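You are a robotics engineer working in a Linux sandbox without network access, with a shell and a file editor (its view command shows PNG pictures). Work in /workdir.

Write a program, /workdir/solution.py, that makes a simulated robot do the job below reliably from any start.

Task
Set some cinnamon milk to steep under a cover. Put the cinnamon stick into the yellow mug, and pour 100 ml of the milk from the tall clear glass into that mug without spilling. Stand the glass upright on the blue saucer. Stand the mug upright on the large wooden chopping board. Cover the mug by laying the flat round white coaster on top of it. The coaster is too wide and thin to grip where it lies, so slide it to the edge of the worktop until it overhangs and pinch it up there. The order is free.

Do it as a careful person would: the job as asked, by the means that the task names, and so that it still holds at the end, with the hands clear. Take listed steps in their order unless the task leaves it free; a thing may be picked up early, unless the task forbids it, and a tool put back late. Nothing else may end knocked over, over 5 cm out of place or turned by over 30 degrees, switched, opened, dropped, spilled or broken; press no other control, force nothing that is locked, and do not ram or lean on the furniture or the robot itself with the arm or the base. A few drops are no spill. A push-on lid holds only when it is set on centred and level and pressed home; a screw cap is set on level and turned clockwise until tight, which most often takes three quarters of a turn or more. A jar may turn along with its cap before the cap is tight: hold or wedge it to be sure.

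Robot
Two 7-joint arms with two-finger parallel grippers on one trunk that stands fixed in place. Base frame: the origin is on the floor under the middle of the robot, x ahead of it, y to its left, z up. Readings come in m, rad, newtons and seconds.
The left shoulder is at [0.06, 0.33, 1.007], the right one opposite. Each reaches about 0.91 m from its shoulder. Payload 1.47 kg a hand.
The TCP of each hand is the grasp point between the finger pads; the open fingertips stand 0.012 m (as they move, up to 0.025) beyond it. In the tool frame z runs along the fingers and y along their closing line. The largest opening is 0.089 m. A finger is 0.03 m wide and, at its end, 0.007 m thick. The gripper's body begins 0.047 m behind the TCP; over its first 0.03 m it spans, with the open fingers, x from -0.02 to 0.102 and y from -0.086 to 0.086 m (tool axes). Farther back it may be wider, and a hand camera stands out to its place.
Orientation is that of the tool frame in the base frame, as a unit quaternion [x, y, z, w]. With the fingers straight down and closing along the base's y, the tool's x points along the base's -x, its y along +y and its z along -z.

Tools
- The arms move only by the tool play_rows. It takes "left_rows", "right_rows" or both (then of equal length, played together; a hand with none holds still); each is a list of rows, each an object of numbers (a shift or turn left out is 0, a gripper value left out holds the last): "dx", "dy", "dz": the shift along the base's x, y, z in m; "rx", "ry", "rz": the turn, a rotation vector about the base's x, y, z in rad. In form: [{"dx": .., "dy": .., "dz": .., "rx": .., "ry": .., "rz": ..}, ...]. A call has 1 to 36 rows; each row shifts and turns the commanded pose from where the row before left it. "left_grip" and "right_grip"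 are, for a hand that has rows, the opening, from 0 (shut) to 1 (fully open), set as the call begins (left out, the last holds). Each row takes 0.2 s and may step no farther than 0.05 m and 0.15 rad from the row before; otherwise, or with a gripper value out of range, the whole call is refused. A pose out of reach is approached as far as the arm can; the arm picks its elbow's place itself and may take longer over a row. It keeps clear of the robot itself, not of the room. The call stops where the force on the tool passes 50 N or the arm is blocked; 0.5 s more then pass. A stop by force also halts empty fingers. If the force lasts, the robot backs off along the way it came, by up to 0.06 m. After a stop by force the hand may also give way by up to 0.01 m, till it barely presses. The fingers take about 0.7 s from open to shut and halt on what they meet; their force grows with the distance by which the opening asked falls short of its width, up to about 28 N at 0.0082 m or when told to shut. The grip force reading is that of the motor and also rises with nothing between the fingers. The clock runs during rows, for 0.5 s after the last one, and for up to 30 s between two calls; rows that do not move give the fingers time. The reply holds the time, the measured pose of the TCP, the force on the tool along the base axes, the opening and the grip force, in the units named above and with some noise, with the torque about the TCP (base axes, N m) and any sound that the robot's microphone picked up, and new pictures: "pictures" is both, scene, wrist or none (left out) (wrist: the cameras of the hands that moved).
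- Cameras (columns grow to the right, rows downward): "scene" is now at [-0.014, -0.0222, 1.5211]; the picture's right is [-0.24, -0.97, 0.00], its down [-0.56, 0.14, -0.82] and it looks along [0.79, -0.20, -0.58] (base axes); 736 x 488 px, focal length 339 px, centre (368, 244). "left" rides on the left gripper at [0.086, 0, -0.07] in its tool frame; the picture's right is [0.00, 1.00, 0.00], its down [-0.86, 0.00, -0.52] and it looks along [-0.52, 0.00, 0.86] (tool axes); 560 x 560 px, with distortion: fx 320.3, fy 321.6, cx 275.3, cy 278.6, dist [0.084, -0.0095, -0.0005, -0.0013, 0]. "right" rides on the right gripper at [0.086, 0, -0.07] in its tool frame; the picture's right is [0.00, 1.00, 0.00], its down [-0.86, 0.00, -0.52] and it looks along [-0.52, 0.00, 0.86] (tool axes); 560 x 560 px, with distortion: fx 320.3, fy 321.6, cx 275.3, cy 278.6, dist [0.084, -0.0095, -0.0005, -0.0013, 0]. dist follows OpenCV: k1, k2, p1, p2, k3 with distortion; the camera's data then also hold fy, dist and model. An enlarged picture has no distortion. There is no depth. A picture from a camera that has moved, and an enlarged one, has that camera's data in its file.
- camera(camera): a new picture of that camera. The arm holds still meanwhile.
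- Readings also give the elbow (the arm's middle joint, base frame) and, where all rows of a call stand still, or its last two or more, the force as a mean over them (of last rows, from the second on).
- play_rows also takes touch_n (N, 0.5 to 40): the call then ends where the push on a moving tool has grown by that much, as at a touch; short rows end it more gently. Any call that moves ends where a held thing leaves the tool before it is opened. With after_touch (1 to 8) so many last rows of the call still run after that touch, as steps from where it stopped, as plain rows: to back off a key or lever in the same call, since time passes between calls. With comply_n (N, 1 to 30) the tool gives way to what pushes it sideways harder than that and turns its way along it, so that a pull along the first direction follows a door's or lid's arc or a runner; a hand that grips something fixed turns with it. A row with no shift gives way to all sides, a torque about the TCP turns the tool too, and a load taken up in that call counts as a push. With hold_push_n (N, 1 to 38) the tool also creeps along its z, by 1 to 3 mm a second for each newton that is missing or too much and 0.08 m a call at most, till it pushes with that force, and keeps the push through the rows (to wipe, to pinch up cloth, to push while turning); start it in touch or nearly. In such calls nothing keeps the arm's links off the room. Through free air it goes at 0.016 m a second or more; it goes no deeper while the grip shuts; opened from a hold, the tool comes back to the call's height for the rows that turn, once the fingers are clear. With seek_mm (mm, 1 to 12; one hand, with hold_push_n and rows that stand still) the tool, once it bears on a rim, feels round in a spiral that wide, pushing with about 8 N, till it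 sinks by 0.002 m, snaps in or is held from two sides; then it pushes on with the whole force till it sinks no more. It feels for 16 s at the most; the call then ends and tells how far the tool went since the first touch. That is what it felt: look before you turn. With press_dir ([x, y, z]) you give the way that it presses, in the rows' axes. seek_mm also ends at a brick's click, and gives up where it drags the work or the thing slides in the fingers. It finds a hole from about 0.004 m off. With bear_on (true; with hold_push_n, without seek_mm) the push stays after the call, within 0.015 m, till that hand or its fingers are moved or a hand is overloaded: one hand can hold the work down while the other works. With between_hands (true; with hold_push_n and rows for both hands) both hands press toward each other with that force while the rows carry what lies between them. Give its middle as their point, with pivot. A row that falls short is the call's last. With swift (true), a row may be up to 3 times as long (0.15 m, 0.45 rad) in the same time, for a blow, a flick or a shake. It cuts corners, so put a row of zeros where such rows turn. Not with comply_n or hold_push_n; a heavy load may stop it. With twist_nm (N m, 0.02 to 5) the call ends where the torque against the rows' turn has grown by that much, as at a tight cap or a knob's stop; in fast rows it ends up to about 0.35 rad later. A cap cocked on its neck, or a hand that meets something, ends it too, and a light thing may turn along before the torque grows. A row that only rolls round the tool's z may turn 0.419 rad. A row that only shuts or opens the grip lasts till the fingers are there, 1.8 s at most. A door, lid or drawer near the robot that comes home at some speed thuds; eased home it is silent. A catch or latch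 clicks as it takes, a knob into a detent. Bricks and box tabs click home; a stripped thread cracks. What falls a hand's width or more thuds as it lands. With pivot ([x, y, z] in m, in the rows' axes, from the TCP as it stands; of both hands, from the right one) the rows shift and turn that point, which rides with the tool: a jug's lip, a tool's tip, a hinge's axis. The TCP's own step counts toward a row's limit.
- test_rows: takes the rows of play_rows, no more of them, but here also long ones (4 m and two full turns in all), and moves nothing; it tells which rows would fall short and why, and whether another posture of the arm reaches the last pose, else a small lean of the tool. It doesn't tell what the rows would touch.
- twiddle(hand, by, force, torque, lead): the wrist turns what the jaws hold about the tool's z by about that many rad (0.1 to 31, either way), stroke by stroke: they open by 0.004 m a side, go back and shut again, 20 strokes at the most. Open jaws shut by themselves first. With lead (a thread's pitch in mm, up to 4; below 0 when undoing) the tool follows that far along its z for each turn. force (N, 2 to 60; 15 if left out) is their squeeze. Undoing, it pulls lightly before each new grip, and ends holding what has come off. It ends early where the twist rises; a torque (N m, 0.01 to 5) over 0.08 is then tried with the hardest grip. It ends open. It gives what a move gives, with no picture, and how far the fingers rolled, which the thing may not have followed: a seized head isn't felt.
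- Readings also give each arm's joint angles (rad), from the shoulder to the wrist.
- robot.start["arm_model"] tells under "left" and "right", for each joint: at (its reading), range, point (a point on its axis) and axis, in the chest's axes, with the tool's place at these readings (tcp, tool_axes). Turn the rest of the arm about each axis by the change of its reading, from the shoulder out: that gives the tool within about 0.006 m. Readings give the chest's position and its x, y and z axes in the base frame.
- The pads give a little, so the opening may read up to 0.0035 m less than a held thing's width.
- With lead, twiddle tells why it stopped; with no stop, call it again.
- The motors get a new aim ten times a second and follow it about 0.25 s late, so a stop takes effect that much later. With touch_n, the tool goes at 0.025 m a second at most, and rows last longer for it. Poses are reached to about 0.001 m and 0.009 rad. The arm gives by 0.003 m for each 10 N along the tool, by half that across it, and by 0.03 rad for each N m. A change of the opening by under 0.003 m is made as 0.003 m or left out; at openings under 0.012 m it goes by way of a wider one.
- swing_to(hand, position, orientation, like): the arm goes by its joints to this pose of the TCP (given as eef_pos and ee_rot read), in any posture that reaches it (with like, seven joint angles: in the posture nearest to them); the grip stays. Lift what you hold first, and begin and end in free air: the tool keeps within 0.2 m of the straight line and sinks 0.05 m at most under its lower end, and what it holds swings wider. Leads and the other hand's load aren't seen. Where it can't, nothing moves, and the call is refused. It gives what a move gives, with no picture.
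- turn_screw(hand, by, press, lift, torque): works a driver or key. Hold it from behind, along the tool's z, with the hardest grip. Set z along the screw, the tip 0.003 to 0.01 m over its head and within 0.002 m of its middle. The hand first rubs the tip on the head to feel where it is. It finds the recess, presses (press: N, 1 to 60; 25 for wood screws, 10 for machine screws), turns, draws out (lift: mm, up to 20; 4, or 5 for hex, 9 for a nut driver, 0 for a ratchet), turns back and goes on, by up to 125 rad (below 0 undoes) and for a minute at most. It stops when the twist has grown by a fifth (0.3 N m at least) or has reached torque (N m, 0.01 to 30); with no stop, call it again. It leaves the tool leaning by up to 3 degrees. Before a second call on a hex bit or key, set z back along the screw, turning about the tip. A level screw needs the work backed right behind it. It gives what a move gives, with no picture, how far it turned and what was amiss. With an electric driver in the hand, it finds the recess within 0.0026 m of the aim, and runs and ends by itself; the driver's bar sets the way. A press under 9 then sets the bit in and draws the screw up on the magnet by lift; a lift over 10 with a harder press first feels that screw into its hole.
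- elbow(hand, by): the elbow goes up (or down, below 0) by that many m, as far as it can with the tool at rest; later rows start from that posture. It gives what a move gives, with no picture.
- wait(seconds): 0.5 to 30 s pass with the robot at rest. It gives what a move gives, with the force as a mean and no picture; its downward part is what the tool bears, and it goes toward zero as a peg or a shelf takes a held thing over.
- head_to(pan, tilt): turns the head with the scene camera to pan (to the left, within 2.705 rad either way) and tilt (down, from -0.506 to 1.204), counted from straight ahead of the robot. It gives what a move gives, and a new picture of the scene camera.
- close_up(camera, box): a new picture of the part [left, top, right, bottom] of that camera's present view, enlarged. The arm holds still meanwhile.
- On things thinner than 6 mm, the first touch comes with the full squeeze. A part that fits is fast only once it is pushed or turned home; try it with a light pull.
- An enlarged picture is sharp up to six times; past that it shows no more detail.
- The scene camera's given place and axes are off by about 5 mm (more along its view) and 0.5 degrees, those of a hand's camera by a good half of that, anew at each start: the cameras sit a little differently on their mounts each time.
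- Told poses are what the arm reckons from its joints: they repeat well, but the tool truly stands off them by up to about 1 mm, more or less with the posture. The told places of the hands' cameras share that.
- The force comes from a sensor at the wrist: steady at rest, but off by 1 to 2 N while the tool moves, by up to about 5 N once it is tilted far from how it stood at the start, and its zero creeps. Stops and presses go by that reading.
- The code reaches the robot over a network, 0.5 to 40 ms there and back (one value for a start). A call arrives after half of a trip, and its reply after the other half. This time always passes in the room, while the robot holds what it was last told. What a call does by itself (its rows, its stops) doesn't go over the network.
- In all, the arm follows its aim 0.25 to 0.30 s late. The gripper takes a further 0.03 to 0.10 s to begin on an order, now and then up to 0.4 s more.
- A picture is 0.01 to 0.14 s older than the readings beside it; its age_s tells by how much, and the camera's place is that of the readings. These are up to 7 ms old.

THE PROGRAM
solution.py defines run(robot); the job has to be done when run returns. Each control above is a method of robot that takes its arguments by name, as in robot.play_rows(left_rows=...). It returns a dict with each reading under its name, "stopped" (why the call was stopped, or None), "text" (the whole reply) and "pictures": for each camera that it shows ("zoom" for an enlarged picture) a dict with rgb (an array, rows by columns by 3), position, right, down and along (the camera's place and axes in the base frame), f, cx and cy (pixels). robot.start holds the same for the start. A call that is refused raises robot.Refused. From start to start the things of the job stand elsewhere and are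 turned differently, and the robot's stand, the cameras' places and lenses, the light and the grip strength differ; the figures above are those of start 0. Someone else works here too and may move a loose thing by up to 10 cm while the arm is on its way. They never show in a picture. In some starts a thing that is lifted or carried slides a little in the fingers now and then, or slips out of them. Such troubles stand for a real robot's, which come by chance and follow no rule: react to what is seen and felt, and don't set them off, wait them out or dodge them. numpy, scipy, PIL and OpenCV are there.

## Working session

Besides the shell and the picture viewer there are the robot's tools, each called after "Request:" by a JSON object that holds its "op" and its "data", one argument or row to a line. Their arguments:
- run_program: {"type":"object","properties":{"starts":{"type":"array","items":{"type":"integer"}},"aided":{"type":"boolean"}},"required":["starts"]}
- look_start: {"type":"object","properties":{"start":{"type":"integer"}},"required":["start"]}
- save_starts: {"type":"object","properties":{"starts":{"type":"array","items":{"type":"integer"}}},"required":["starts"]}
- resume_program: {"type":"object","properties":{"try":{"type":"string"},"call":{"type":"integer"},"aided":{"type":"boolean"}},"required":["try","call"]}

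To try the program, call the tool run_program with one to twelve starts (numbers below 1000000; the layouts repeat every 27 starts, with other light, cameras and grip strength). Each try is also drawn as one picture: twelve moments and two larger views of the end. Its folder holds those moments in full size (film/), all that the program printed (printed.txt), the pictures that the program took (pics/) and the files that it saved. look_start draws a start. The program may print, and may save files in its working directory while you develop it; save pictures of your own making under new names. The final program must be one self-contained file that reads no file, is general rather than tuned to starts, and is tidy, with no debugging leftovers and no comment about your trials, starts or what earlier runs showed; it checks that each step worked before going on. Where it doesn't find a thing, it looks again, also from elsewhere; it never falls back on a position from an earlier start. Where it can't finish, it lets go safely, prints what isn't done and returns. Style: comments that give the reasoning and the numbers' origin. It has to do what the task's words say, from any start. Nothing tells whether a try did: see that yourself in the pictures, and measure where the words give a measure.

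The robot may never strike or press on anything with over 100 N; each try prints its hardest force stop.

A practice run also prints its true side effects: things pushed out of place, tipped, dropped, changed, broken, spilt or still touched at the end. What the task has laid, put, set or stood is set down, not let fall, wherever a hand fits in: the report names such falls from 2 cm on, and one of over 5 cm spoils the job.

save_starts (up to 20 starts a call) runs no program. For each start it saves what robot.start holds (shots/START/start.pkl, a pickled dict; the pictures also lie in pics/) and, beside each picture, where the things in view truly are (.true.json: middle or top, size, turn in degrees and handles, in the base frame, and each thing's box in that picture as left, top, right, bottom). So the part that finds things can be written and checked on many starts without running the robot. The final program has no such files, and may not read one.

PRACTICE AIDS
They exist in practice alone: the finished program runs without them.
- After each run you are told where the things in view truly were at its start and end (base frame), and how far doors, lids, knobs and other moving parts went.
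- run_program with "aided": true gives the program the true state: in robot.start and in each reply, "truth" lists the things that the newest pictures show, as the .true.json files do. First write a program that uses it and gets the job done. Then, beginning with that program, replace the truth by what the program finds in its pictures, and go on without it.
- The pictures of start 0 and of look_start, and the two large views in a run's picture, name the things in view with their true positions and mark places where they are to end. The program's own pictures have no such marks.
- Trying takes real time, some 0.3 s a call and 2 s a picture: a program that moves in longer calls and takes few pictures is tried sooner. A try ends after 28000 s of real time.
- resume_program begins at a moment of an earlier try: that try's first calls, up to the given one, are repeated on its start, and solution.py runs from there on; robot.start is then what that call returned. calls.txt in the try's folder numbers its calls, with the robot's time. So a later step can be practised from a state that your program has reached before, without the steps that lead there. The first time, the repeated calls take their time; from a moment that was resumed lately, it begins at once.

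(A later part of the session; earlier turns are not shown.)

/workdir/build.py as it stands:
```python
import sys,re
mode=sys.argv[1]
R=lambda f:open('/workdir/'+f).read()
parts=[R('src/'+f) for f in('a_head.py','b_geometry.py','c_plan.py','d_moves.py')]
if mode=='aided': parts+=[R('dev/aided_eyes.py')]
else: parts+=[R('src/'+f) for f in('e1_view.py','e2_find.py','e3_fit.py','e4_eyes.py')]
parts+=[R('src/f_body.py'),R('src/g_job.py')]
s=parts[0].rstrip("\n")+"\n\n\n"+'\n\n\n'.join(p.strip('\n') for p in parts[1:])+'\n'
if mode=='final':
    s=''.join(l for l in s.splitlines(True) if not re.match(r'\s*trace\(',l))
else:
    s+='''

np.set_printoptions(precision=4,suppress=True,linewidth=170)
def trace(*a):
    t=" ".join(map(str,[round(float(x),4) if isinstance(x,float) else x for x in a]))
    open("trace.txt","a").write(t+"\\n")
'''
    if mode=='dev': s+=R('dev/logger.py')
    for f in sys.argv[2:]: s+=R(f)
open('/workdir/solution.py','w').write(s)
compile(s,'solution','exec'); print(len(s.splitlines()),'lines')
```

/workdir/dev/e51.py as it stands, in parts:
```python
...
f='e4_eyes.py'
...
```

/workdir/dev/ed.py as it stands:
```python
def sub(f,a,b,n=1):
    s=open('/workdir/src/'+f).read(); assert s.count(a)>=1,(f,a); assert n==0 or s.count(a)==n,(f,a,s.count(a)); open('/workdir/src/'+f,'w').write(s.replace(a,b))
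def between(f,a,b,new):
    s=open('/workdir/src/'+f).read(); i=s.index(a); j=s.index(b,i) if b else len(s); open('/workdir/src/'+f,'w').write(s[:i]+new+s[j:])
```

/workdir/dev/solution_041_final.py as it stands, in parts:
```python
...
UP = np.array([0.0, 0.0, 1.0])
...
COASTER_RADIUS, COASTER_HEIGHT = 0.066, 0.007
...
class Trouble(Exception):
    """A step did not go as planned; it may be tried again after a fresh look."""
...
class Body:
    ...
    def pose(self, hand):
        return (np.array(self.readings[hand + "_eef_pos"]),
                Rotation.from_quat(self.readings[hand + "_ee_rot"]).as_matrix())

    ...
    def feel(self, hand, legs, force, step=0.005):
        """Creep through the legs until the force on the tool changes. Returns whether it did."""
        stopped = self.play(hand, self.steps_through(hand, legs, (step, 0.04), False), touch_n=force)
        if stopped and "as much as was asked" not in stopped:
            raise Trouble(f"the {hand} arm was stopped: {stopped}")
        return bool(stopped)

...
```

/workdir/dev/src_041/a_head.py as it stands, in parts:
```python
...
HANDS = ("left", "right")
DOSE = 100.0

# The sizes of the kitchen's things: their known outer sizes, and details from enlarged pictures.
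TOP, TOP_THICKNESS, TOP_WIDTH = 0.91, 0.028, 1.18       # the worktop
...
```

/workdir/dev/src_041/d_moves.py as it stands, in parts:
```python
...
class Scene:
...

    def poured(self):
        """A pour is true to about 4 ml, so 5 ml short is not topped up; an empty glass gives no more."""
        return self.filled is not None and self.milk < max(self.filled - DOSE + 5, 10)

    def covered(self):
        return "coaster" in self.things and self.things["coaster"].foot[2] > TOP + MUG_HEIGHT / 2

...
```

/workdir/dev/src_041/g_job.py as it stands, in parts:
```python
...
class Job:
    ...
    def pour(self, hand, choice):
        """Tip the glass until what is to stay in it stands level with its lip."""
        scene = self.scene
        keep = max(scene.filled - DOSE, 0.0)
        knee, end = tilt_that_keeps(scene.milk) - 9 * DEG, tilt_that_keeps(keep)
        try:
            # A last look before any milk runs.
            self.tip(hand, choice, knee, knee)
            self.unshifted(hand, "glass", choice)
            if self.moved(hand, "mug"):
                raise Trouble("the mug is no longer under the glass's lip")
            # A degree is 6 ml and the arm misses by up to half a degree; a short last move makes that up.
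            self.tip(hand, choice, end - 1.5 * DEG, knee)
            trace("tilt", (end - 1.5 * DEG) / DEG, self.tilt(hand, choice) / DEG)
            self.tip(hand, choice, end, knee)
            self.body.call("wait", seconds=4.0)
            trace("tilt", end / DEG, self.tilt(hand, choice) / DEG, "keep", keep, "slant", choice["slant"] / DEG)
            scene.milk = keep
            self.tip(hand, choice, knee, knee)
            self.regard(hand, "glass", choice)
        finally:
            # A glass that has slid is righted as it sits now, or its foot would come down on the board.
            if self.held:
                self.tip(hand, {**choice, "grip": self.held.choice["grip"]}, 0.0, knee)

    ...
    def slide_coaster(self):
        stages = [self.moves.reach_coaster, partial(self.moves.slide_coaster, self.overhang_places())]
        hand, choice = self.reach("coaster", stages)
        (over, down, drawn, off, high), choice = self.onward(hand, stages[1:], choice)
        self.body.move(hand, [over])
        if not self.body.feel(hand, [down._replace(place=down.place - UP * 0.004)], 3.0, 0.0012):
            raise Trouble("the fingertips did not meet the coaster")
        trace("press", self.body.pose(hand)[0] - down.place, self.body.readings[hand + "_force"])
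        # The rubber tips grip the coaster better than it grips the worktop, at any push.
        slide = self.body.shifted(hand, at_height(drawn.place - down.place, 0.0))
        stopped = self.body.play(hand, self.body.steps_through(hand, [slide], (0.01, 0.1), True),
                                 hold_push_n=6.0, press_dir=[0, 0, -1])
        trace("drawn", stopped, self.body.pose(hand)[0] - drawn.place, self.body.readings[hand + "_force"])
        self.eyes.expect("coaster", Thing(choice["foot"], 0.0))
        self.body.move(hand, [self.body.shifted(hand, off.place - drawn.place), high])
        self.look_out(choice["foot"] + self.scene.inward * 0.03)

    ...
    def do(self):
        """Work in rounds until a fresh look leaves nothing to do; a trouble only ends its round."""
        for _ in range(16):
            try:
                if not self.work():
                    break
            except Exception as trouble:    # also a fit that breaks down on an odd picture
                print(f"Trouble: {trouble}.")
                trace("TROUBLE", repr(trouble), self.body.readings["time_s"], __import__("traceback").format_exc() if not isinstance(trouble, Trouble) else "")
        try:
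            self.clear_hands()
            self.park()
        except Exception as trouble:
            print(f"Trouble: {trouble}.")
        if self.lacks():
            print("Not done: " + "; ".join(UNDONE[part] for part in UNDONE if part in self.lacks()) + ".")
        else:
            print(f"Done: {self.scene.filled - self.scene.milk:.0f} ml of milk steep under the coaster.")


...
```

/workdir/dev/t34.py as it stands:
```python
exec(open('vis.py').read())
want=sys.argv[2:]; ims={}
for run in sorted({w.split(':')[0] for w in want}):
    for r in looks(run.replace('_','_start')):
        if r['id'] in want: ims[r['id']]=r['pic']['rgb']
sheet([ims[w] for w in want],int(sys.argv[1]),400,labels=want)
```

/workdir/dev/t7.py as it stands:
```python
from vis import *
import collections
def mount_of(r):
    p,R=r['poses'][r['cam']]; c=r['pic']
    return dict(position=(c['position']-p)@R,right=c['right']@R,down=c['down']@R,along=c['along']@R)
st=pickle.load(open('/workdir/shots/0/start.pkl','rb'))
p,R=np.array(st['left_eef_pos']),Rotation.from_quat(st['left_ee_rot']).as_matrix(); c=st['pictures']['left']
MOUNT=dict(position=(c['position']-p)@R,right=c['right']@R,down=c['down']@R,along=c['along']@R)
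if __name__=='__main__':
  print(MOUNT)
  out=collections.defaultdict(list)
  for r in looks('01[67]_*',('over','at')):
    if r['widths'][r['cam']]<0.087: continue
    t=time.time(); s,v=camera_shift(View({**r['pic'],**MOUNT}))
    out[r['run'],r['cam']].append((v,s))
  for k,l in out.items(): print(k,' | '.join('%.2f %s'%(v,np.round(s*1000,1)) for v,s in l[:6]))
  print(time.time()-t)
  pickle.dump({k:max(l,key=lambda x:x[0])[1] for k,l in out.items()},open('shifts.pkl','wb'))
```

```bash
cd /workdir/dev; head -c 1800 t10.py; echo; ls x_*; grep -n -i "ml" x_*.py | head; grep -n -i "cling\|drops" ../src/*.py src_038/*.py solution_034.py | head
```

```text
from vis import *
from t7 import MOUNT
SH=pickle.load(open('shifts.pkl','rb'))
name=sys.argv[1]
if len(sys.argv)>2: RIMS[name]=(float(sys.argv[2]),RIMS[name][1])
last=None
for r in looks('01[67]_*',('held',),name):
    p,R=r['poses'][r['cam']]; g=Grip(*r['grip']); v=View({**r['pic'],**MOUNT},SH[r['run'],r['cam']])
    t=[t for t in r['truth'] if t['name']==NAMES[name]][0]
    t0=time.time(); g2,val=seat_in_fingers(v,name,g); t0=time.time()-t0
    A=R@g2.frame; c=p+R@g2.foot+A[:,2]*RIMS[name][1]/2
    tc=np.array(t['centre'])-(0.0175*heading(np.radians(t['yaw'])) if name=='mug' else 0)
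    e=(c-tc)@A*1000; tilt=np.degrees(np.arccos(A[2,2])); dt=np.degrees(turn_between(g.frame,g2.frame)[1])
    if r['run']!=last: print('\n'+r['run'],end=': '); last=r['run']
    s='%s %.2f e%.0f,%.1f,%.0f t%.1f/%d'%(r['id'].split(':')[1],val,e[0],1000*(g2.foot+g2.frame[:,2]*RIMS[name][1])[1],e[2],tilt if tilt>10 else np.degrees(-A[2,0]),t['tilt'])
    if name=='glass' and tilt<10: l,q=milk_level(v,g2,R[2]); s+=' L%.1f(%.2f)'%(l*1000,q)
    if name=='glass': s+=' F%.2f'%v.dbg
    if tilt<10 or 58<tilt: print(s,end=' | ')
print(t0)

x_spill.py
x_tilt.py
x_touch.py
```

```bash
cd /workdir/dev; cat x_spill.py | head -40; cat > e90.py <<'E'
from ed import *
sub('a_head.py','DOSE = 100.0\n','''DOSE = 100.0
UNSEEN = 2.0        # by so much the gauge overrates a pour; drops stay on the glass's wall
''')
between('d_moves.py','    def poured(self):','    def covered','''    def poured(self):
        """A pour is true to about 4 ml, so 5 ml short is not topped up; an empty glass gives no more."""
        return self.filled is not None and self.milk < max(self.filled - UNSEEN - DOSE + 5, 10)

''')
sub('g_job.py','''        keep = max(scene.filled - DOSE, 0.0)
''','''        keep = max(scene.filled - DOSE, 0.0)
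        # What is short can be added, but what is over cannot be taken back: aim 3 percent low.
        keep += 0.03 * (scene.milk - keep)
''')
sub('g_job.py','''            scene.milk = keep
''','''            scene.milk = keep - UNSEEN
''')
sub('g_job.py','''            print(f"Done: {self.scene.filled - self.scene.milk:.0f} ml of milk steep under the coaster.")''','''            dose = self.scene.filled - self.scene.milk - UNSEEN
            print(f"Done: {dose:.0f} ml of milk steep under the coaster.")''')
E
cat summ.sh
```

```text
# experiment: pour beside the mug, so that the report tells the true dose
_tipped=Moves.tipped
def _beside(s,choice,tilt):
    mug=s.scene.things['mug']; s.scene.things['mug']=mug._replace(foot=mug.foot+s.scene.leftward*0.11*np.sign((s.scene.things['board'].foot-mug.foot)@s.scene.leftward))
    try: return _tipped(s,choice,tilt)
    finally: s.scene.things['mug']=mug
_spots=Moves.board_spots
def _fake(s):
    b=s.scene.things['board'].foot; side=np.sign((s.scene.things['glass'].foot-b)@s.scene.leftward)
    return b+UP*BOARD_HEIGHT+s.scene.leftward*side*0.1-s.scene.inward*0.08
def _tip2(s,choice,tilt):
    mug=s.scene.things['mug']; s.scene.things['mug']=mug._replace(foot=_fake(s))
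    try: return _tipped(s,choice,tilt)
    finally: s.scene.things['mug']=mug
Moves.tipped=_tip2
def run(robot):
    j=Job(robot); _job.append(j)
    for k in range(3):
        try:
            j.clear_hands(); j.survey(); j.moved=lambda *a:False
            if j.scene.filled is None or j.scene.milk==j.scene.filled: j.pour_milk()
            break
        except Trouble as t: print(t)
    print('filled',j.scene.filled,'left',j.scene.milk,'dose',j.scene.filled and j.scene.filled-j.scene.milk)
#!/bin/bash
# summary of runs: troubles, doses
for d in /workdir/runs/$1_start*; do echo "$(basename $d): $(grep -c . $d/calls.txt) calls | $(cat $d/printed.txt | tr '\n' ' ' | cut -c1-400)"; done
```

```bash
cd /workdir/dev; sed -i "s/# by so much the gauge overrates a pour; drops stay on the glass's wall/# the gauge overrates a pour by so much; it misses the drops on the glass's wall/" e90.py; PYTHONPATH=. python e90.py; cd ..; diff -r src dev/src_041; python build.py dev
```

```text
diff -r src/a_head.py dev/src_041/a_head.py
22d21
< UNSEEN = 2.0        # the gauge overrates a pour by so much; it misses the drops on the glass's wall
diff -r src/d_moves.py dev/src_041/d_moves.py
97c97
<         return self.filled is not None and self.milk < max(self.filled - UNSEEN - DOSE + 5, 10)
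---
>         return self.filled is not None and self.milk < max(self.filled - DOSE + 5, 10)
diff -r src/g_job.py dev/src_041/g_job.py
304,305d303
<         # What is short can be added, but what is over cannot be taken back: aim 3 percent low.
<         keep += 0.03 * (scene.milk - keep)
319c317
<             scene.milk = keep - UNSEEN
---
>             scene.milk = keep
576,577c574
<             dose = self.scene.filled - self.scene.milk - UNSEEN
<             print(f"Done: {dose:.0f} ml of milk steep under the coaster.")
---
>             print(f"Done: {self.scene.filled - self.scene.milk:.0f} ml of milk steep under the coaster.")
2442 lines
```

Request:
{"op": "run_program", "data": {
  "starts": [184,185,186,187,188,189,190,191,192,193,194,195],
  "aided": true
}}

```text
start 184: the program ran to its end; ended at 485 s after 243 calls; force stops 0; side effects: none; picture: runs/044_start184/film.png
truly, at the start (base frame, m): cinnamon stick middle [0.507, 0.486, 0.915], turned -163.0 degrees; yellow mug middle [0.779, 0.25, 0.956], turned 0.0 degrees; tall glass middle [0.661, 0.624, 0.98], turned -150.0 degrees; saucer middle [0.675, 0.48, 0.919], turned -156.0 degrees; large chopping board top [0.715, -0.035, 0.928], turned 0.0 degrees; coaster middle [0.566, 0.226, 0.913], turned -71.0 degrees
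truly, at the end (base frame, m): yellow mug middle [0.63, 0.004, 0.974], turned -33.0 degrees; tall glass middle [0.675, 0.481, 0.986], turned 145.0 degrees; saucer middle [0.675, 0.48, 0.919], turned -155.0 degrees; coaster middle [0.612, 0.015, 1.024], turned -90.0 degrees
truly, parts that move: island top drawer slides from 0 (shut) to 430 (open) mm: 0 at the start, 0 to 0 on the way, 0 at the end; island cupboard door turns from 0 (shut) to 105 (open) degrees: 0 at the start, 0 to 0 on the way, 0 at the end
Done: 98 ml of milk steep under the coaster.

start 185: the program ran to its end; ended at 362 s after 173 calls; force stops 0; side effects: none; picture: runs/044_start185/film.png
truly, at the start (base frame, m): cinnamon stick middle [0.662, -0.195, 0.915], turned 4.0 degrees; yellow mug middle [0.779, -0.3, 0.956], turned 0.0 degrees; tall glass middle [0.565, 0.0, 0.98], turned 101.0 degrees; saucer middle [0.631, 0.138, 0.919], turned -149.0 degrees; large chopping board top [0.715, -0.585, 0.928], turned 0.0 degrees; coaster middle [0.526, -0.297, 0.913], turned -174.0 degrees
truly, at the end (base frame, m): yellow mug middle [0.669, -0.576, 0.974], turned -33.0 degrees; tall glass middle [0.632, 0.137, 0.986], turned 101.0 degrees; saucer middle [0.631, 0.138, 0.919], turned -149.0 degrees; large chopping board top [0.715, -0.585, 0.928], turned 0.0 degrees; coaster middle [0.652, -0.562, 1.024], turned 139.0 degrees
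truly, parts that move: island top drawer slides from 0 (shut) to 430 (open) mm: 0 at the start, 0 to 0 on the way, 0 at the end
Done: 95 ml of milk steep under the coaster.

start 186: the program ran to its end; ended at 458 s after 219 calls; force stops 0; side effects: none; picture: runs/044_start186/film.png
truly, at the start (base frame, m): cinnamon stick middle [0.566, 0.253, 0.915], turned 2.0 degrees; yellow mug middle [0.711, 0.154, 0.956], turned 88.0 degrees; tall glass middle [0.733, 0.456, 0.98], turned 118.0 degrees; saucer middle [0.557, 0.421, 0.919], turned -131.0 degrees; large chopping board top [0.715, -0.135, 0.928], turned 0.0 degrees; coaster middle [0.557, 0.139, 0.913], turned -10.0 degrees; large chopping board middle [0.715, -0.135, 0.919], turned 0.0 degrees
truly, at the end (base frame, m): yellow mug middle [0.629, -0.071, 0.974], turned 51.0 degrees; tall glass middle [0.553, 0.417, 0.986], turned 76.0 degrees; saucer middle [0.557, 0.421, 0.919], turned -131.0 degrees; large chopping board top [0.715, -0.135, 0.928], turned 0.0 degrees; coaster middle [0.615, -0.085, 1.024], turned -29.0 degrees
truly, parts that move: island top drawer slides from 0 (shut) to 430 (open) mm: 0 at the start, 0 to 0 on the way, 0 at the end; island cupboard door turns from 0 (shut) to 105 (open) degrees: 0 at the start, 0 to 0 on the way, 0 at the end
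Done: 98 ml of milk steep under the coaster.

start 187: the program ran to its end; ended at 570 s after 317 calls; force stops 0; side effects: none; picture: runs/044_start187/film.png
truly, at the start (base frame, m): cinnamon stick middle [0.609, 0.313, 0.915], turned 140.0 degrees; yellow mug middle [0.779, 0.2, 0.956], turned 0.0 degrees; tall glass middle [0.718, 0.375, 0.98], turned -117.0 degrees; saucer middle [0.642, 0.522, 0.919], turned 117.0 degrees; large chopping board top [0.715, -0.085, 0.928], turned 0.0 degrees; coaster middle [0.545, 0.197, 0.913], turned 90.0 degrees
truly, at the end (base frame, m): yellow mug middle [0.634, -0.034, 0.974], turned -2.0 degrees; tall glass middle [0.643, 0.522, 0.986], turned -156.0 degrees; saucer middle [0.642, 0.522, 0.919], turned 117.0 degrees; coaster middle [0.613, -0.03, 1.024], turned 53.0 degrees
truly, parts that move: island top drawer slides from 0 (shut) to 430 (open) mm: 0 at the start, 0 to 0 on the way, 0 at the end; island cupboard door turns from 0 (shut) to 105 (open) degrees: 0 at the start, 0 to 0 on the way, 0 at the end
Trouble: the mug has slid in the fingers.
Trouble: the mug has slid in the fingers.
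Trouble: the glass has slid in the fingers.
Done: 102 ml of milk steep under the coaster.

start 188: the program ran to its end; ended at 508 s after 264 calls; force stops 0; side effects: none; picture: runs/044_start188/film.png
truly, at the start (base frame, m): cinnamon stick middle [0.488, 0.246, 0.915], turned 21.0 degrees; yellow mug middle [0.708, 0.327, 0.956], turned -45.0 degrees; tall glass middle [0.557, 0.672, 0.98], turned 44.0 degrees; saucer middle [0.431, 0.361, 0.919], turned -47.0 degrees; large chopping board top [0.919, 0.092, 0.928], turned 45.0 degrees; coaster middle [0.618, 0.174, 0.913], turned -16.0 degrees
truly, at the end (base frame, m): yellow mug middle [0.822, 0.045, 0.974], turned -45.0 degrees; tall glass middle [0.431, 0.358, 0.986], turned -23.0 degrees; saucer middle [0.431, 0.361, 0.919], turned -47.0 degrees; large chopping board top [0.919, 0.092, 0.928], turned 45.0 degrees; coaster middle [0.807, 0.063, 1.024], turned -66.0 degrees
truly, parts that move: island top drawer slides from 0 (shut) to 430 (open) mm: 0 at the start, 0 to 0 on the way, 0 at the end; island cupboard door turns from 0 (shut) to 105 (open) degrees: 0 at the start, 0 to 0 on the way, 0 at the end
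Trouble: the jaws shut to 0.000 m, which is not the stick.
Trouble: the glass has slid in the fingers.
Done: 96 ml of milk steep under the coaster.

start 189: the program ran to its end; ended at 359 s after 172 calls; force stops 0; side effects: none; picture: runs/044_start189/film.png
truly, at the start (base frame, m): cinnamon stick middle [0.726, -0.132, 0.915], turned 39.0 degrees; yellow mug middle [0.73, -0.339, 0.956], turned 99.0 degrees; tall glass middle [0.78, 0.113, 0.98], turned 17.0 degrees; saucer middle [0.555, 0.144, 0.919], turned -108.0 degrees; large chopping board top [0.715, -0.585, 0.928], turned 0.0 degrees; coaster middle [0.536, -0.153, 0.913], turned 73.0 degrees
truly, at the end (base frame, m): yellow mug middle [0.654, -0.547, 0.974], turned 99.0 degrees; tall glass middle [0.555, 0.142, 0.986], turned 0.0 degrees; saucer middle [0.555, 0.144, 0.919], turned -108.0 degrees; large chopping board top [0.715, -0.585, 0.928], turned 0.0 degrees; coaster middle [0.657, -0.563, 1.024], turned 42.0 degrees
truly, parts that move: island top drawer slides from 0 (shut) to 430 (open) mm: 0 at the start, 0 to 0 on the way, 0 at the end
Done: 102 ml of milk steep under the coaster.

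start 190: the program ran to its end; ended at 489 s after 220 calls; force stops 0; side effects: none; picture: runs/044_start190/film.png
truly, at the start (base frame, m): cinnamon stick middle [0.564, 0.344, 0.915], turned 24.0 degrees; yellow mug middle [0.732, 0.154, 0.956], turned 84.0 degrees; tall glass middle [0.712, 0.396, 0.98], turned 106.0 degrees; saucer middle [0.544, 0.568, 0.919], turned -177.0 degrees; large chopping board top [0.715, -0.085, 0.928], turned 0.0 degrees; coaster middle [0.59, 0.194, 0.913], turned -78.0 degrees
truly, at the end (base frame, m): yellow mug middle [0.616, -0.015, 0.974], turned 88.0 degrees; tall glass middle [0.542, 0.566, 0.986], turned 131.0 degrees; saucer middle [0.544, 0.568, 0.919], turned -177.0 degrees; large chopping board top [0.715, -0.085, 0.928], turned 0.0 degrees; coaster middle [0.614, -0.033, 1.024], turned -92.0 degrees
truly, parts that move: island top drawer slides from 0 (shut) to 430 (open) mm: 0 at the start, 0 to 0 on the way, 0 at the end; island cupboard door turns from 0 (shut) to 105 (open) degrees: 0 at the start, 0 to 0 on the way, 0 at the end
Done: 99 ml of milk steep under the coaster.

start 191: the program ran to its end; ended at 534 s after 256 calls; force stops 0; side effects: none; picture: runs/044_start191/film.png
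truly, at the start (base frame, m): cinnamon stick middle [0.746, 0.281, 0.915], turned -75.0 degrees; yellow mug middle [0.779, 0.15, 0.956], turned 0.0 degrees; tall glass middle [0.697, 0.536, 0.98], turned 164.0 degrees; saucer middle [0.641, 0.365, 0.919], turned 89.0 degrees; large chopping board top [0.715, -0.135, 0.928], turned 0.0 degrees; coaster middle [0.602, 0.123, 0.913], turned 85.0 degrees
truly, at the end (base frame, m): yellow mug middle [0.624, -0.103, 0.974], turned -57.0 degrees; tall glass middle [0.642, 0.363, 0.986], turned 50.0 degrees; saucer middle [0.641, 0.365, 0.919], turned 89.0 degrees; large chopping board top [0.715, -0.135, 0.928], turned 0.0 degrees; coaster middle [0.613, -0.086, 1.024], turned 70.0 degrees
truly, parts that move: island top drawer slides from 0 (shut) to 430 (open) mm: 0 at the start, 0 to 0 on the way, 0 at the end; island cupboard door turns from 0 (shut) to 105 (open) degrees: 0 at the start, 0 to 0 on the way, 0 at the end
Trouble: the jaws shut to 0.000 m, which is not the stick.
Done: 101 ml of milk steep under the coaster.

start 192: the program ran to its end; ended at 751 s after 392 calls; force stops 0; side effects: none; picture: runs/044_start192/film.png
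truly, at the start (base frame, m): cinnamon stick middle [0.532, 0.188, 0.915], turned -111.0 degrees; yellow mug middle [0.779, 0.25, 0.956], turned 0.0 degrees; tall glass middle [0.713, 0.637, 0.98], turned -170.0 degrees; saucer middle [0.533, 0.497, 0.919], turned -92.0 degrees; large chopping board top [0.715, -0.035, 0.928], turned 0.0 degrees; coaster middle [0.638, 0.257, 0.913], turned 89.0 degrees
truly, at the end (base frame, m): yellow mug middle [0.63, 0.003, 0.974], turned -35.0 degrees; tall glass middle [0.534, 0.497, 0.986], turned 86.0 degrees; saucer middle [0.533, 0.497, 0.919], turned -91.0 degrees; coaster middle [0.614, 0.015, 1.024], turned 74.0 degrees
truly, parts that move: island cupboard door turns from 0 (shut) to 105 (open) degrees: 0 at the start, 0 to 0 on the way, 0 at the end; island top drawer slides from 0 (shut) to 430 (open) mm: 0 at the start, 0 to 0 on the way, 0 at the end
Trouble: the glass has slid in the fingers.
Trouble: the glass has slid in the fingers.
Trouble: the glass has slid in the fingers.
Done: 97 ml of milk steep under the coaster.

start 193: the program ran to its end; ended at 415 s after 217 calls; force stops 0; side effects: none; picture: runs/044_start193/film.png
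truly, at the start (base frame, m): cinnamon stick middle [0.634, 0.536, 0.915], turned -120.0 degrees; yellow mug middle [0.779, 0.2, 0.956], turned 0.0 degrees; tall glass middle [0.709, 0.318, 0.98], turned -64.0 degrees; saucer middle [0.57, 0.372, 0.919], turned 18.0 degrees; large chopping board top [0.715, -0.085, 0.928], turned 0.0 degrees; coaster middle [0.598, 0.181, 0.913], turned 14.0 degrees
truly, at the end (base frame, m): yellow mug middle [0.632, -0.035, 0.974], turned 0.0 degrees; tall glass middle [0.569, 0.372, 0.986], turned -102.0 degrees; saucer middle [0.57, 0.372, 0.919], turned 18.0 degrees; coaster middle [0.609, -0.031, 1.024], turned -8.0 degrees
truly, parts that move: island top drawer slides from 0 (shut) to 430 (open) mm: 0 at the start, 0 to 0 on the way, 0 at the end; island cupboard door turns from 0 (shut) to 105 (open) degrees: 0 at the start, 0 to 0 on the way, 0 at the end
Trouble: the glass has slid in the fingers.
Done: 101 ml of milk steep under the coaster.

start 194: the program ran to its end; ended at 441 s after 233 calls; force stops 0; side effects: none; picture: runs/044_start194/film.png
truly, at the start (base frame, m): cinnamon stick middle [0.54, 0.47, 0.915], turned -61.0 degrees; yellow mug middle [0.74, 0.268, 0.956], turned -51.0 degrees; tall glass middle [0.569, 0.67, 0.98], turned -107.0 degrees; saucer middle [0.29, 0.475, 0.919], turned 177.0 degrees; large chopping board top [0.919, 0.092, 0.928], turned 45.0 degrees; coaster middle [0.622, 0.198, 0.913], turned 45.0 degrees
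truly, at the end (base frame, m): yellow mug middle [0.83, 0.034, 0.974], turned -49.0 degrees; tall glass middle [0.289, 0.473, 0.986], turned -169.0 degrees; saucer middle [0.29, 0.475, 0.919], turned 177.0 degrees; large chopping board top [0.919, 0.092, 0.928], turned 45.0 degrees; coaster middle [0.817, 0.049, 1.024], turned -3.0 degrees
truly, parts that move: island top drawer slides from 0 (shut) to 430 (open) mm: 0 at the start, 0 to 0 on the way, 0 at the end; island cupboard door turns from 0 (shut) to 105 (open) degrees: 0 at the start, 0 to 0 on the way, 0 at the end
Trouble: the glass has slid in the fingers.
Done: 102 ml of milk steep under the coaster.

start 195: the program ran to its end; ended at 518 s after 260 calls; force stops 0; side effects: none; picture: runs/044_start195/film.png
truly, at the start (base frame, m): cinnamon stick middle [0.711, -0.286, 0.915], turned -69.0 degrees; yellow mug middle [0.692, -0.409, 0.956], turned -45.0 degrees; tall glass middle [0.814, -0.016, 0.98], turned -87.0 degrees; saucer middle [0.755, -0.172, 0.919], turned -124.0 degrees; large chopping board top [0.446, -0.566, 0.928], turned -45.0 degrees; coaster middle [0.568, -0.231, 0.913], turned -56.0 degrees
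truly, at the end (base frame, m): yellow mug middle [0.401, -0.537, 0.974], turned -102.0 degrees; tall glass middle [0.753, -0.172, 0.986], turned -124.0 degrees; saucer middle [0.755, -0.172, 0.919], turned -124.0 degrees; coaster middle [0.405, -0.515, 1.024], turned -97.0 degrees
truly, parts that move: island top drawer slides from 0 (shut) to 430 (open) mm: 0 at the start, 0 to 0 on the way, 0 at the end
Trouble: the milk's surface does not show.
Trouble: the fingertips did not meet the coaster.
Done: 101 ml of milk steep under the coaster.
```

```bash
cd /workdir/dev; grep -n "PIC.*gauge\|^gauge\|TROUBLE\|STEP\|^tilt\|coaster" ../runs/044_start195/trace.txt | cut -c1-170; for d in ../runs/044_start*; do echo $(basename $d) $(grep "^gauge" $d/trace.txt | awk '{printf "%.0f(%.2f) ",$2,$3}'); done
```

```text
27:  sight coaster -0.6645 0.0183 [ 0.0801 -0.5774  0.    ] 0.91
28:  sight coaster 0.1615 0.0169 [ 0.2056 -0.44    0.    ] 0.91
29:  sight coaster 0.4892 0.0211 [ 0.5676 -0.2284  0.    ] 0.91
30:  sight coaster 0.2741 0.0215 [ 0.6141 -0.1386  0.    ] 0.91
43:  sight coaster 0.7358 0.0036 [ 0.5679 -0.2329  0.    ] 0.91
56:STEP mug_to_board 45.8
80:STEP stick_to_mug 100.6
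98:  sight coaster 0.2741 0.0098 [ 0.5625 -0.2385  0.    ] 0.91
99:STEP pour_milk 134.8
106:PIC 27 right advance/pour_milk/pick_vessel/gauge/gauge/hand_views t=149.6
107:gauge 142.5642 0.4576
108:PIC 28 right advance/pour_milk/pick_vessel/gauge/gauge/hand_views t=150.9
109:gauge 142.6924 0.4415
110:PIC 29 right advance/pour_milk/pick_vessel/gauge/gauge/hand_views t=151.9
111:gauge 142.748 0.3153
112:TROUBLE Trouble("the milk's surface does not show") 152.8 
138:  sight coaster -0.7376 0.0184 [ 0.081  -0.5782  0.    ] 0.91
139:  sight coaster 0.0632 0.0169 [ 0.2058 -0.4389  0.    ] 0.91
140:  sight coaster 0.4566 0.0211 [ 0.5677 -0.2285  0.    ] 0.91
141:  sight coaster 0.185 0.0215 [ 0.6123 -0.1408  0.    ] 0.91
153:  sight coaster 0.0823 0.0039 [ 0.5695 -0.3624  0.    ] 0.91
158:  sight coaster 0.5469 0.0034 [ 0.5684 -0.2322  0.    ] 0.91
159:STEP pour_milk 186.2
166:PIC 43 right advance/pour_milk/pick_vessel/gauge/gauge/hand_views t=206.0
167:gauge 143.0508 0.5273
185:tilt 77.6002 77.2983
186:tilt 79.1002 79.3332 keep 46.0508 slant -28.0
203:PIC 57 right advance/pour_milk/deliver/stand/leave/gauge/gauge/hand_views t=303.4
204:gauge 40.3272 0.7255
205:STEP slide_coaster 305.7
207:PIC 58 right advance/slide_coaster/reach/look_round/hand_views t=315.1
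208:  sight coaster 0.4057 0.0029 [ 0.5667 -0.2318  0.    ] 0.91
209:PIC 59 right advance/slide_coaster/reach/find/look_at/hand_views t=317.5
210:  sight coaster 0.3823 0.0026 [ 0.5656 -0.2329  0.    ] 0.91
212:TROUBLE Trouble('the fingertips did not meet the coaster') 323.5 
238:  sight coaster -0.7566 0.0183 [ 0.079  -0.5763  0.    ] 0.91
239:  sight coaster 0.0833 0.017 [ 0.2175 -0.4419  0.    ] 0.91
240:  sight coaster 0.4634 0.021 [ 0.5669 -0.2232  0.    ] 0.91
241:  sight coaster 0.2129 0.0214 [ 0.61   -0.1421  0.    ] 0.91
253:  sight coaster 0.0837 0.0039 [ 0.5687 -0.3629  0.    ] 0.91
258:  sight coaster 0.5292 0.0033 [ 0.5675 -0.2269  0.    ] 0.91
259:STEP slide_coaster 358.4
261:PIC 71 right advance/slide_coaster/reach/look_round/hand_views t=370.8
262:  sight coaster 0.3716 0.003 [ 0.5645 -0.2262  0.    ] 0.91
263:PIC 72 right advance/slide_coaster/reach/find/look_at/hand_views t=373.9
264:  sight coaster 0.3971 0.0026 [ 0.5648 -0.2266  0.    ] 0.91
269:PIC 73 right advance/slide_coaster/look_out/look_round/hand_views t=390.4
272:  sight coaster 0.4057 0.0038 [ 0.5247 -0.1902  0.    ] 0.91
273:STEP cover_mug 390.4
278:  sight coaster 0.3695 0.0057 [ 0.5262 -0.1898  0.    ] 0.91
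280:grip coaster 0.0072 25.6
309:  sight coaster -0.7666 0.0183 [ 0.0791 -0.5763  0.    ] 0.91
310:  sight coaster 0.4265 0.0232 [ 0.4101 -0.5132  0.    ] 1.02
311:  sight coaster 0.767 0.0233 [ 0.4074 -0.5173  0.    ] 1.02
312:  sight coaster 0.1807 0.0214 [ 0.6106 -0.142   0.    ] 0.91
324:  sight coaster 0.7351 0.003 [ 0.4039 -0.5149  0.    ] 1.02
362:  sight coaster 0.683 0.0044 [ 0.4053 -0.5121  0.    ] 1.02
367:  sight coaster 0.7097 0.0026 [ 0.4051 -0.5159  0.    ] 1.02
368:END 517.6 cpu 76.2175 {'board': [0.4472, -0.5617, 0.91], 'saucer': [0.7527, -0.172, 0.91], 'mug': [0.4043, -0.5168, 0.928], 'glass': [0.7518, -0.1705, 0.915], 'coaste
044_start184 137(0.78) 43(0.74) 44(0.66) 38(0.69)
044_start185 141(0.78) 44(0.72)
044_start186 167(0.65) 71(0.82) 70(0.74) 66(0.82)
044_start187 181(0.35) 177(0.61) 178(0.68) 179(0.58) 73(0.74)
044_start188 149(0.73) 151(0.57) 148(0.49) 51(0.72)
044_start189 172(0.78) 68(0.79)
044_start190 176(0.65) 88(0.72) 87(0.73) 75(0.80)
044_start191 156(0.77) 60(0.75) 60(0.73) 53(0.71)
044_start192 154(0.79) 84(0.73) 85(0.78) 82(0.57) 83(0.55) 81(0.54) 83(0.54) 82(0.57) 81(0.55) 54(0.77)
044_start193 157(0.60) 150(0.60) 153(0.57) 54(0.59)
044_start194 174(0.63) 177(0.60) 174(0.62) 71(0.74)
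044_start195 143(0.46) 143(0.44) 143(0.32) 143(0.53) 40(0.73)
```

```bash
cd /workdir/dev; export OMP_NUM_THREADS=1; grep -n "PIC.*gauge\|^gauge\|TROUBLE" ../runs/044_start193/trace.txt ../runs/044_start187/trace.txt ../runs/044_start194/trace.txt| cut -c1-150;  python t34.py 4 044_195:27 044_195:28 044_195:29 044_195:43 044_195:59 044_195:72; grep -n "slide_coaster" ../runs/044_start195/moves.txt | cut -c1-260
```

```text
../runs/044_start193/trace.txt:105:PIC 26 left advance/pour_milk/pick_vessel/gauge/gauge/hand_views t=143.0
../runs/044_start193/trace.txt:106:gauge 156.5926 0.5962
../runs/044_start193/trace.txt:115:TROUBLE Trouble('the glass has slid in the fingers') 167.4 
../runs/044_start193/trace.txt:126:PIC 33 left clear_hands/put_down/stand/leave/gauge/gauge/hand_views t=179.5
../runs/044_start193/trace.txt:127:gauge 150.4355 0.6016
../runs/044_start193/trace.txt:184:PIC 47 left advance/pour_milk/pick_vessel/gauge/gauge/hand_views t=224.2
../runs/044_start193/trace.txt:185:gauge 152.5433 0.5742
../runs/044_start193/trace.txt:220:PIC 60 left advance/pour_milk/deliver/stand/leave/gauge/gauge/hand_views t=293.1
../runs/044_start193/trace.txt:221:gauge 54.0593 0.5875
../runs/044_start187/trace.txt:92:TROUBLE Trouble('the mug has slid in the fingers') 82.7 
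../runs/044_start187/trace.txt:161:TROUBLE Trouble('the mug has slid in the fingers') 142.7 
../runs/044_start187/trace.txt:263:PIC 66 left advance/pour_milk/pick_vessel/gauge/gauge/hand_views t=287.5
../runs/044_start187/trace.txt:264:gauge 180.9415 0.3549
../runs/044_start187/trace.txt:265:PIC 67 left advance/pour_milk/pick_vessel/gauge/gauge/hand_views t=288.7
../runs/044_start187/trace.txt:266:gauge 176.9967 0.61
../runs/044_start187/trace.txt:279:TROUBLE Trouble('the glass has slid in the fingers') 325.0 
../runs/044_start187/trace.txt:291:PIC 76 left clear_hands/put_down/stand/leave/gauge/gauge/hand_views t=338.2
../runs/044_start187/trace.txt:292:gauge 177.9036 0.682
../runs/044_start187/trace.txt:349:PIC 90 left advance/pour_milk/pick_vessel/gauge/gauge/hand_views t=377.8
../runs/044_start187/trace.txt:350:gauge 178.5331 0.5796
../runs/044_start187/trace.txt:388:PIC 105 left advance/pour_milk/deliver/stand/leave/gauge/gauge/hand_views t=457.0
../runs/044_start187/trace.txt:389:gauge 72.7634 0.7382
../runs/044_start194/trace.txt:102:PIC 26 left advance/pour_milk/pick_vessel/gauge/gauge/hand_views t=135.6
../runs/044_start194/trace.txt:103:gauge 174.3838 0.6295
../runs/044_start194/trace.txt:112:TROUBLE Trouble('the glass has slid in the fingers') 174.2 
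../runs/044_start194/trace.txt:123:PIC 33 left clear_hands/put_down/stand/leave/gauge/gauge/hand_views t=184.7
../runs/044_start194/trace.txt:124:gauge 176.5552 0.5976
../runs/044_start194/trace.txt:199:PIC 51 left advance/pour_milk/pick_vessel/gauge/gauge/hand_views t=243.3
../runs/044_start194/trace.txt:200:gauge 173.8139 0.6201
../runs/044_start194/trace.txt:234:PIC 64 left advance/pour_milk/deliver/stand/leave/gauge/gauge/hand_views t=325.0
../runs/044_start194/trace.txt:235:gauge 70.7298 0.7388
94:151 311.6 play_rows right slide_coaster/reach/begin/grip [0.6296, -0.1535, 1.1595] [-0.141, 0.298, 0.974, 1.667, -1.468, 1.566, 1.843] [0.0, -0.5, 0.5] 0.0 21.4 None
95:152 313.4 swing_to right advance/slide_coaster/reach/begin [0.5443, -0.2451, 1.1307] [0.185, 0.063, 0.356, 1.662, -0.768, 1.607, 0.951] [-0.2, -0.8, 0.7] 0.0 21.4 None
96:153 315.1 swing_to right advance/slide_coaster/reach/begin [0.4697, -0.2521, 1.1606] [0.585, -0.169, -0.346, 1.655, -0.058, 1.648, 0.049] [0.0, -0.5, 0.3] 0.0 20.9 None
97:155 317.5 play_rows right advance/slide_coaster/reach/move [0.5683, -0.2325, 1.0594] [0.534, 0.145, -0.379, 1.613, 0.054, 1.398, -0.04] [-0.2, -0.6, 0.7] 0.0 21.3 None
98:157 319.5 play_rows right work/advance/slide_coaster/move [0.565, -0.2324, 0.9572] [0.529, 0.166, -0.358, 1.881, 0.061, 1.105, -0.035] [0.0, -0.5, 0.8] 0.0 20.8 None
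99:158 323.5 play_rows right work/advance/slide_coaster/feel [0.5656, -0.2332, 0.9397] [0.522, 0.182, -0.354, 1.913, 0.07, 1.058, -0.051] [-0.2, -0.5, 2.7] 0.0 20.0 None
108:178 365.5 swing_to left slide_coaster/reach/begin/park [0.4523, 0.4796, 1.1761] [-0.368, -0.304, 0.002, 1.803, 0.002, 1.45, 0.0] [-0.6, -0.1, 1.4] 0.0888 0.0 None
109:179 368.0 play_rows right slide_coaster/reach/begin/grip [-0.0907, -0.7232, 1.1764] [-1.871, -0.302, -0.054, 1.799, -0.016, 1.45, 0.01] [0.2, -0.6, 0.5] 0.0 21.0 None
110:180 370.8 swing_to right advance/slide_coaster/reach/begin [0.4694, -0.2531, 1.1607] [-1.436, -0.637, 1.061, 1.618, 0.567, 1.826, 0.192] [0.0, -0.5, 0.6] 0.0 20.6 None
111:182 373.9 play_rows right advance/slide_coaster/reach/move [0.5656, -0.2313, 1.0596] [-1.791, -0.67, 1.517, 1.587, 0.672, 1.592, 0.234] [0.0, -0.6, 0.7] 0.0 21.0 None
112:184 375.9 play_rows right work/advance/slide_coaster/move [0.5648, -0.2262, 0.9568] [-1.751, -0.754, 1.607, 1.82, 0.768, 1.365, 0.19] [-0.2, -0.4, 0.5] 0.0 21.2 None
113:185 379.7 play_rows right work/advance/slide_coaster/feel [0.5648, -0.2266, 0.9404] [-1.756, -0.775, 1.623, 1.85, 0.805, 1.337, 0.159] [-0.2, -0.5, 1.0] 0.0 21.3 stopped in row 16 (right hand): the force on the tool changed by as much as was asked; the com
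114:186 382.2 play_rows right do/work/advance/slide_coaster [0.5216, -0.1875, 0.9402] [-1.51, -0.771, 1.506, 1.986, 0.805, 1.314, 0.227] [1.8, -2.4, 5.9] 0.0 20.0 None
115:187 384.9 play_rows right work/advance/slide_coaster/move [0.4561, -0.2043, 1.1573] [-1.292, -0.634, 1.052, 1.639, 0.56, 1.81, 0.316] [-0.1, -0.4, 0.6] 0.0 21.1 None
116:188 387.1 play_rows right slide_coaster/look_out/begin/grip [0.4562, -0.2046, 1.1573] [-1.312, -0.639, 1.059, 1.628, 0.569, 1.824, 0.309] [0.1, -0.4, 0.7] 0.0888 0.1 None
117:189 388.5 swing_to right advance/slide_coaster/look_out/begin [0.4258, -0.3119, 1.1522] [-0.983, -0.482, 0.539, 1.92, 0.623, 1.737, -0.021] [-0.1, -0.4, 0.6] 0.0888 0.0 None
118:190 390.4 swing_to right advance/slide_coaster/look_out/begin [0.3758, -0.249, 1.1795] [0.127, -1.218, 0.08, 2.714, 0.188, 0.688, -0.143] [-0.2, -0.3, 0.9] 0.0888 0.1 None
```

View /workdir/v/a.png

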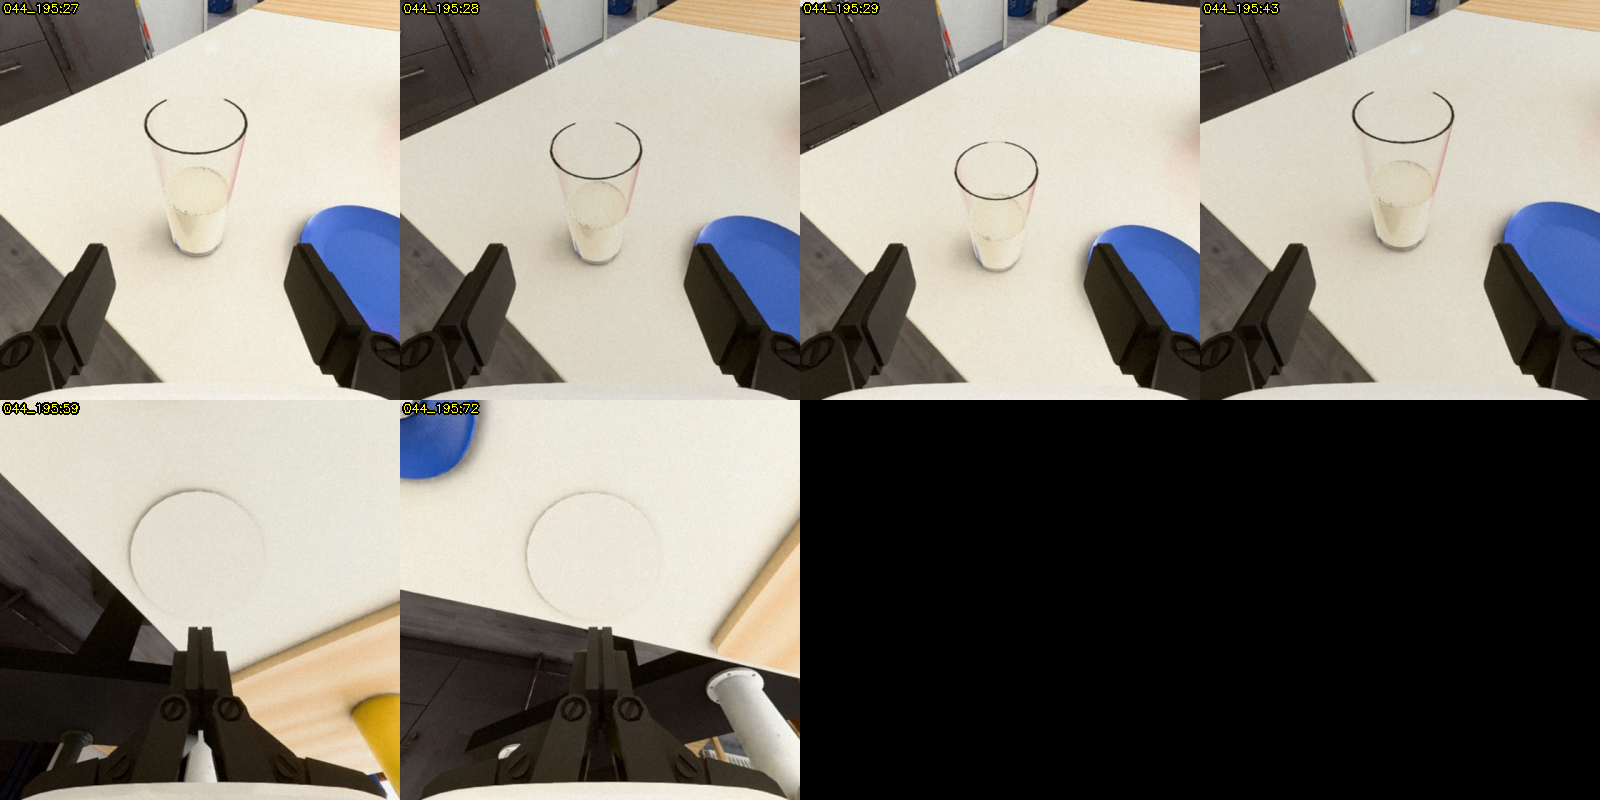

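```bash
cd /workdir/dev; cat > t88.py <<'E'
import re,glob,numpy as np
np.set_printoptions(precision=4,suppress=True,linewidth=170)
G=[];M={k:[] for k in('press','stick touch','stood mug','stood glass','laid True','laid False','stick in True','stick in False')}
for d in sorted(glob.glob('/workdir/runs/03[6-9]_start*')+glob.glob('/workdir/runs/04*_start*')):
    try: t=open(d+'/trace.txt').read()
    except: continue
    for k in M:
        for m in re.finditer('^'+k+r' \[(.*?)\]',t,re.M): M[k].append(float(m.group(1).split()[2]))
    for i,part in enumerate(re.split(r'^tilt .* keep.*$',t,flags=re.M)):
        g=[(float(a),float(b)) for a,b in re.findall(r'^gauge (\S+) (\S+)',part,re.M)]
        if len(g)>1 or any(b<.55 for a,b in g): print(d[-12:],i,' '.join('%.1f(%.2f)'%x for x in g))
        v=[a for a,b in g if b>.48]
        if len(v)>1: G.append((i>0,np.var(v,ddof=1)))
G=np.array(G); print('gauge std full',np.sqrt(G[G[:,0]==0,1].mean()),'after',np.sqrt(G[G[:,0]==1,1].mean()))
for k,v in M.items():
    if v: print(k,len(v),np.percentile(v,[0,2,10,50,90,98,100])*1000)
E
python t88.py
```

```text
036_start114 0 178.8(0.61) 180.0(0.48) 179.1(0.69)
036_start114 1 86.2(0.69) 87.2(0.69)
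036_start125 0 154.6(0.63) 153.0(0.76) 153.5(0.79) 153.4(0.82)
037_start125 1 64.4(0.67) 65.5(0.61)
037_start131 1 57.3(0.72) 57.4(0.75)
037_start134 0 138.7(0.75) 136.4(0.44) 132.9(0.58) 134.0(0.54)
037_start135 0 181.6(0.61) 180.9(0.71) 180.8(0.65)
037_start136 0 142.8(0.50)
037_start136 1 51.0(0.76) 50.3(0.78)
037_start136 2 43.1(0.65) 43.5(0.75) 42.7(0.77)
037_start137 0 144.9(0.78) 145.8(0.75)
037_start138 1 51.9(0.74) 52.9(0.77) 52.8(0.78) 52.6(0.74) 52.7(0.76) 50.5(0.67) 50.9(0.66) 51.8(0.67) 51.2(0.67) 52.5(0.79) 53.3(0.76) 51.6(0.63) 50.8(0.67) 52.5(0.73) 53.1(0.70) 53.0(0.78) 51.4(0.81)
037_start139 1 48.9(0.74) 50.0(0.77)
038_start138 0 150.1(0.79) 147.1(0.71) 149.9(0.79)
038_start147 1 52.2(0.69) 51.0(0.73)
039_start153 0 147.0(0.76) 145.4(0.68) 147.8(0.75)
040_start145 0 174.6(0.71) 170.6(0.70)
040_start153 0 147.2(0.67) 143.3(0.64)
042_start161 0 149.6(0.59) 149.2(0.65) 147.5(0.67)
042_start166 0 160.8(0.64) 156.0(0.62) 157.6(0.62)
042_start172 0 170.6(0.53)
043_start174 1 93.7(0.76) 94.2(0.66)
043_start176 0 134.7(0.72) 132.3(0.65) 136.7(0.67)
043_start177 0 147.4(0.54) 147.6(0.73) 143.9(0.53)
043_start181 0 164.4(0.74) 162.2(0.64) 161.4(0.67)
043_start183 1 91.6(0.80) 91.8(0.78) 90.9(0.80) 89.7(0.68)
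044_start184 1 42.6(0.74) 43.6(0.66)
044_start186 1 70.5(0.82) 70.1(0.74)
044_start187 0 180.9(0.35) 177.0(0.61) 177.9(0.68) 178.5(0.58)
044_start188 0 149.4(0.73) 151.0(0.57) 148.2(0.49)
044_start190 1 87.7(0.72) 87.1(0.73)
044_start191 1 60.2(0.75) 60.2(0.73)
044_start192 1 84.2(0.73) 85.4(0.78) 82.2(0.57) 83.1(0.55) 81.3(0.54) 83.4(0.54) 81.5(0.57) 80.5(0.55)
044_start193 0 156.6(0.60) 150.4(0.60) 152.5(0.57)
044_start194 0 174.4(0.63) 176.6(0.60) 173.8(0.62)
044_start195 0 142.6(0.46) 142.7(0.44) 142.7(0.32) 143.1(0.53)
gauge std full 1.8879771511069356 after 0.7349305013884976
press 85 [-1.6 -1.4 -1.1 -0.6 -0.1  0.2  0.8]
stick touch 92 [-1.9   -0.99  -0.5    0.     0.5    0.918 10.4  ]
stood mug 90 [-2.7   -2.31  -1.73  -0.8    0.1    0.522  1.   ]
stood glass 134 [-1.2   -0.234  0.2    1.3    2.67   3.268  3.5  ]
laid True 84 [-0.9   -0.9   -0.4    0.     0.5    0.968  1.6  ]
stick in True 1 [59.5 59.5 59.5 59.5 59.5 59.5 59.5]
stick in False 84 [-1.3   -1.168 -0.87  -0.4    0.1    0.4    0.5  ]
```

```bash
cd /workdir/dev; cat > e91.py <<'E'
from ed import *
sub('g_job.py','''        if not self.body.feel(hand, [down._replace(place=down.place - UP * 0.004)], 3.0, 0.0012):
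            raise Trouble("the fingertips did not meet the coaster")
''','''        self.body.feel(hand, [down._replace(place=down.place - UP * 0.008)], 3.0, 0.0012)
        # Whatever is met more than half the coaster's thickness lower down is the worktop.
        if self.body.pose(hand)[0][2] < down.place[2] - COASTER_HEIGHT / 2:
            raise Trouble("the fingertips did not meet the coaster")
''')
E
PYTHONPATH=. python e91.py; cd ..; python build.py dev
```

```text
2444 lines
```

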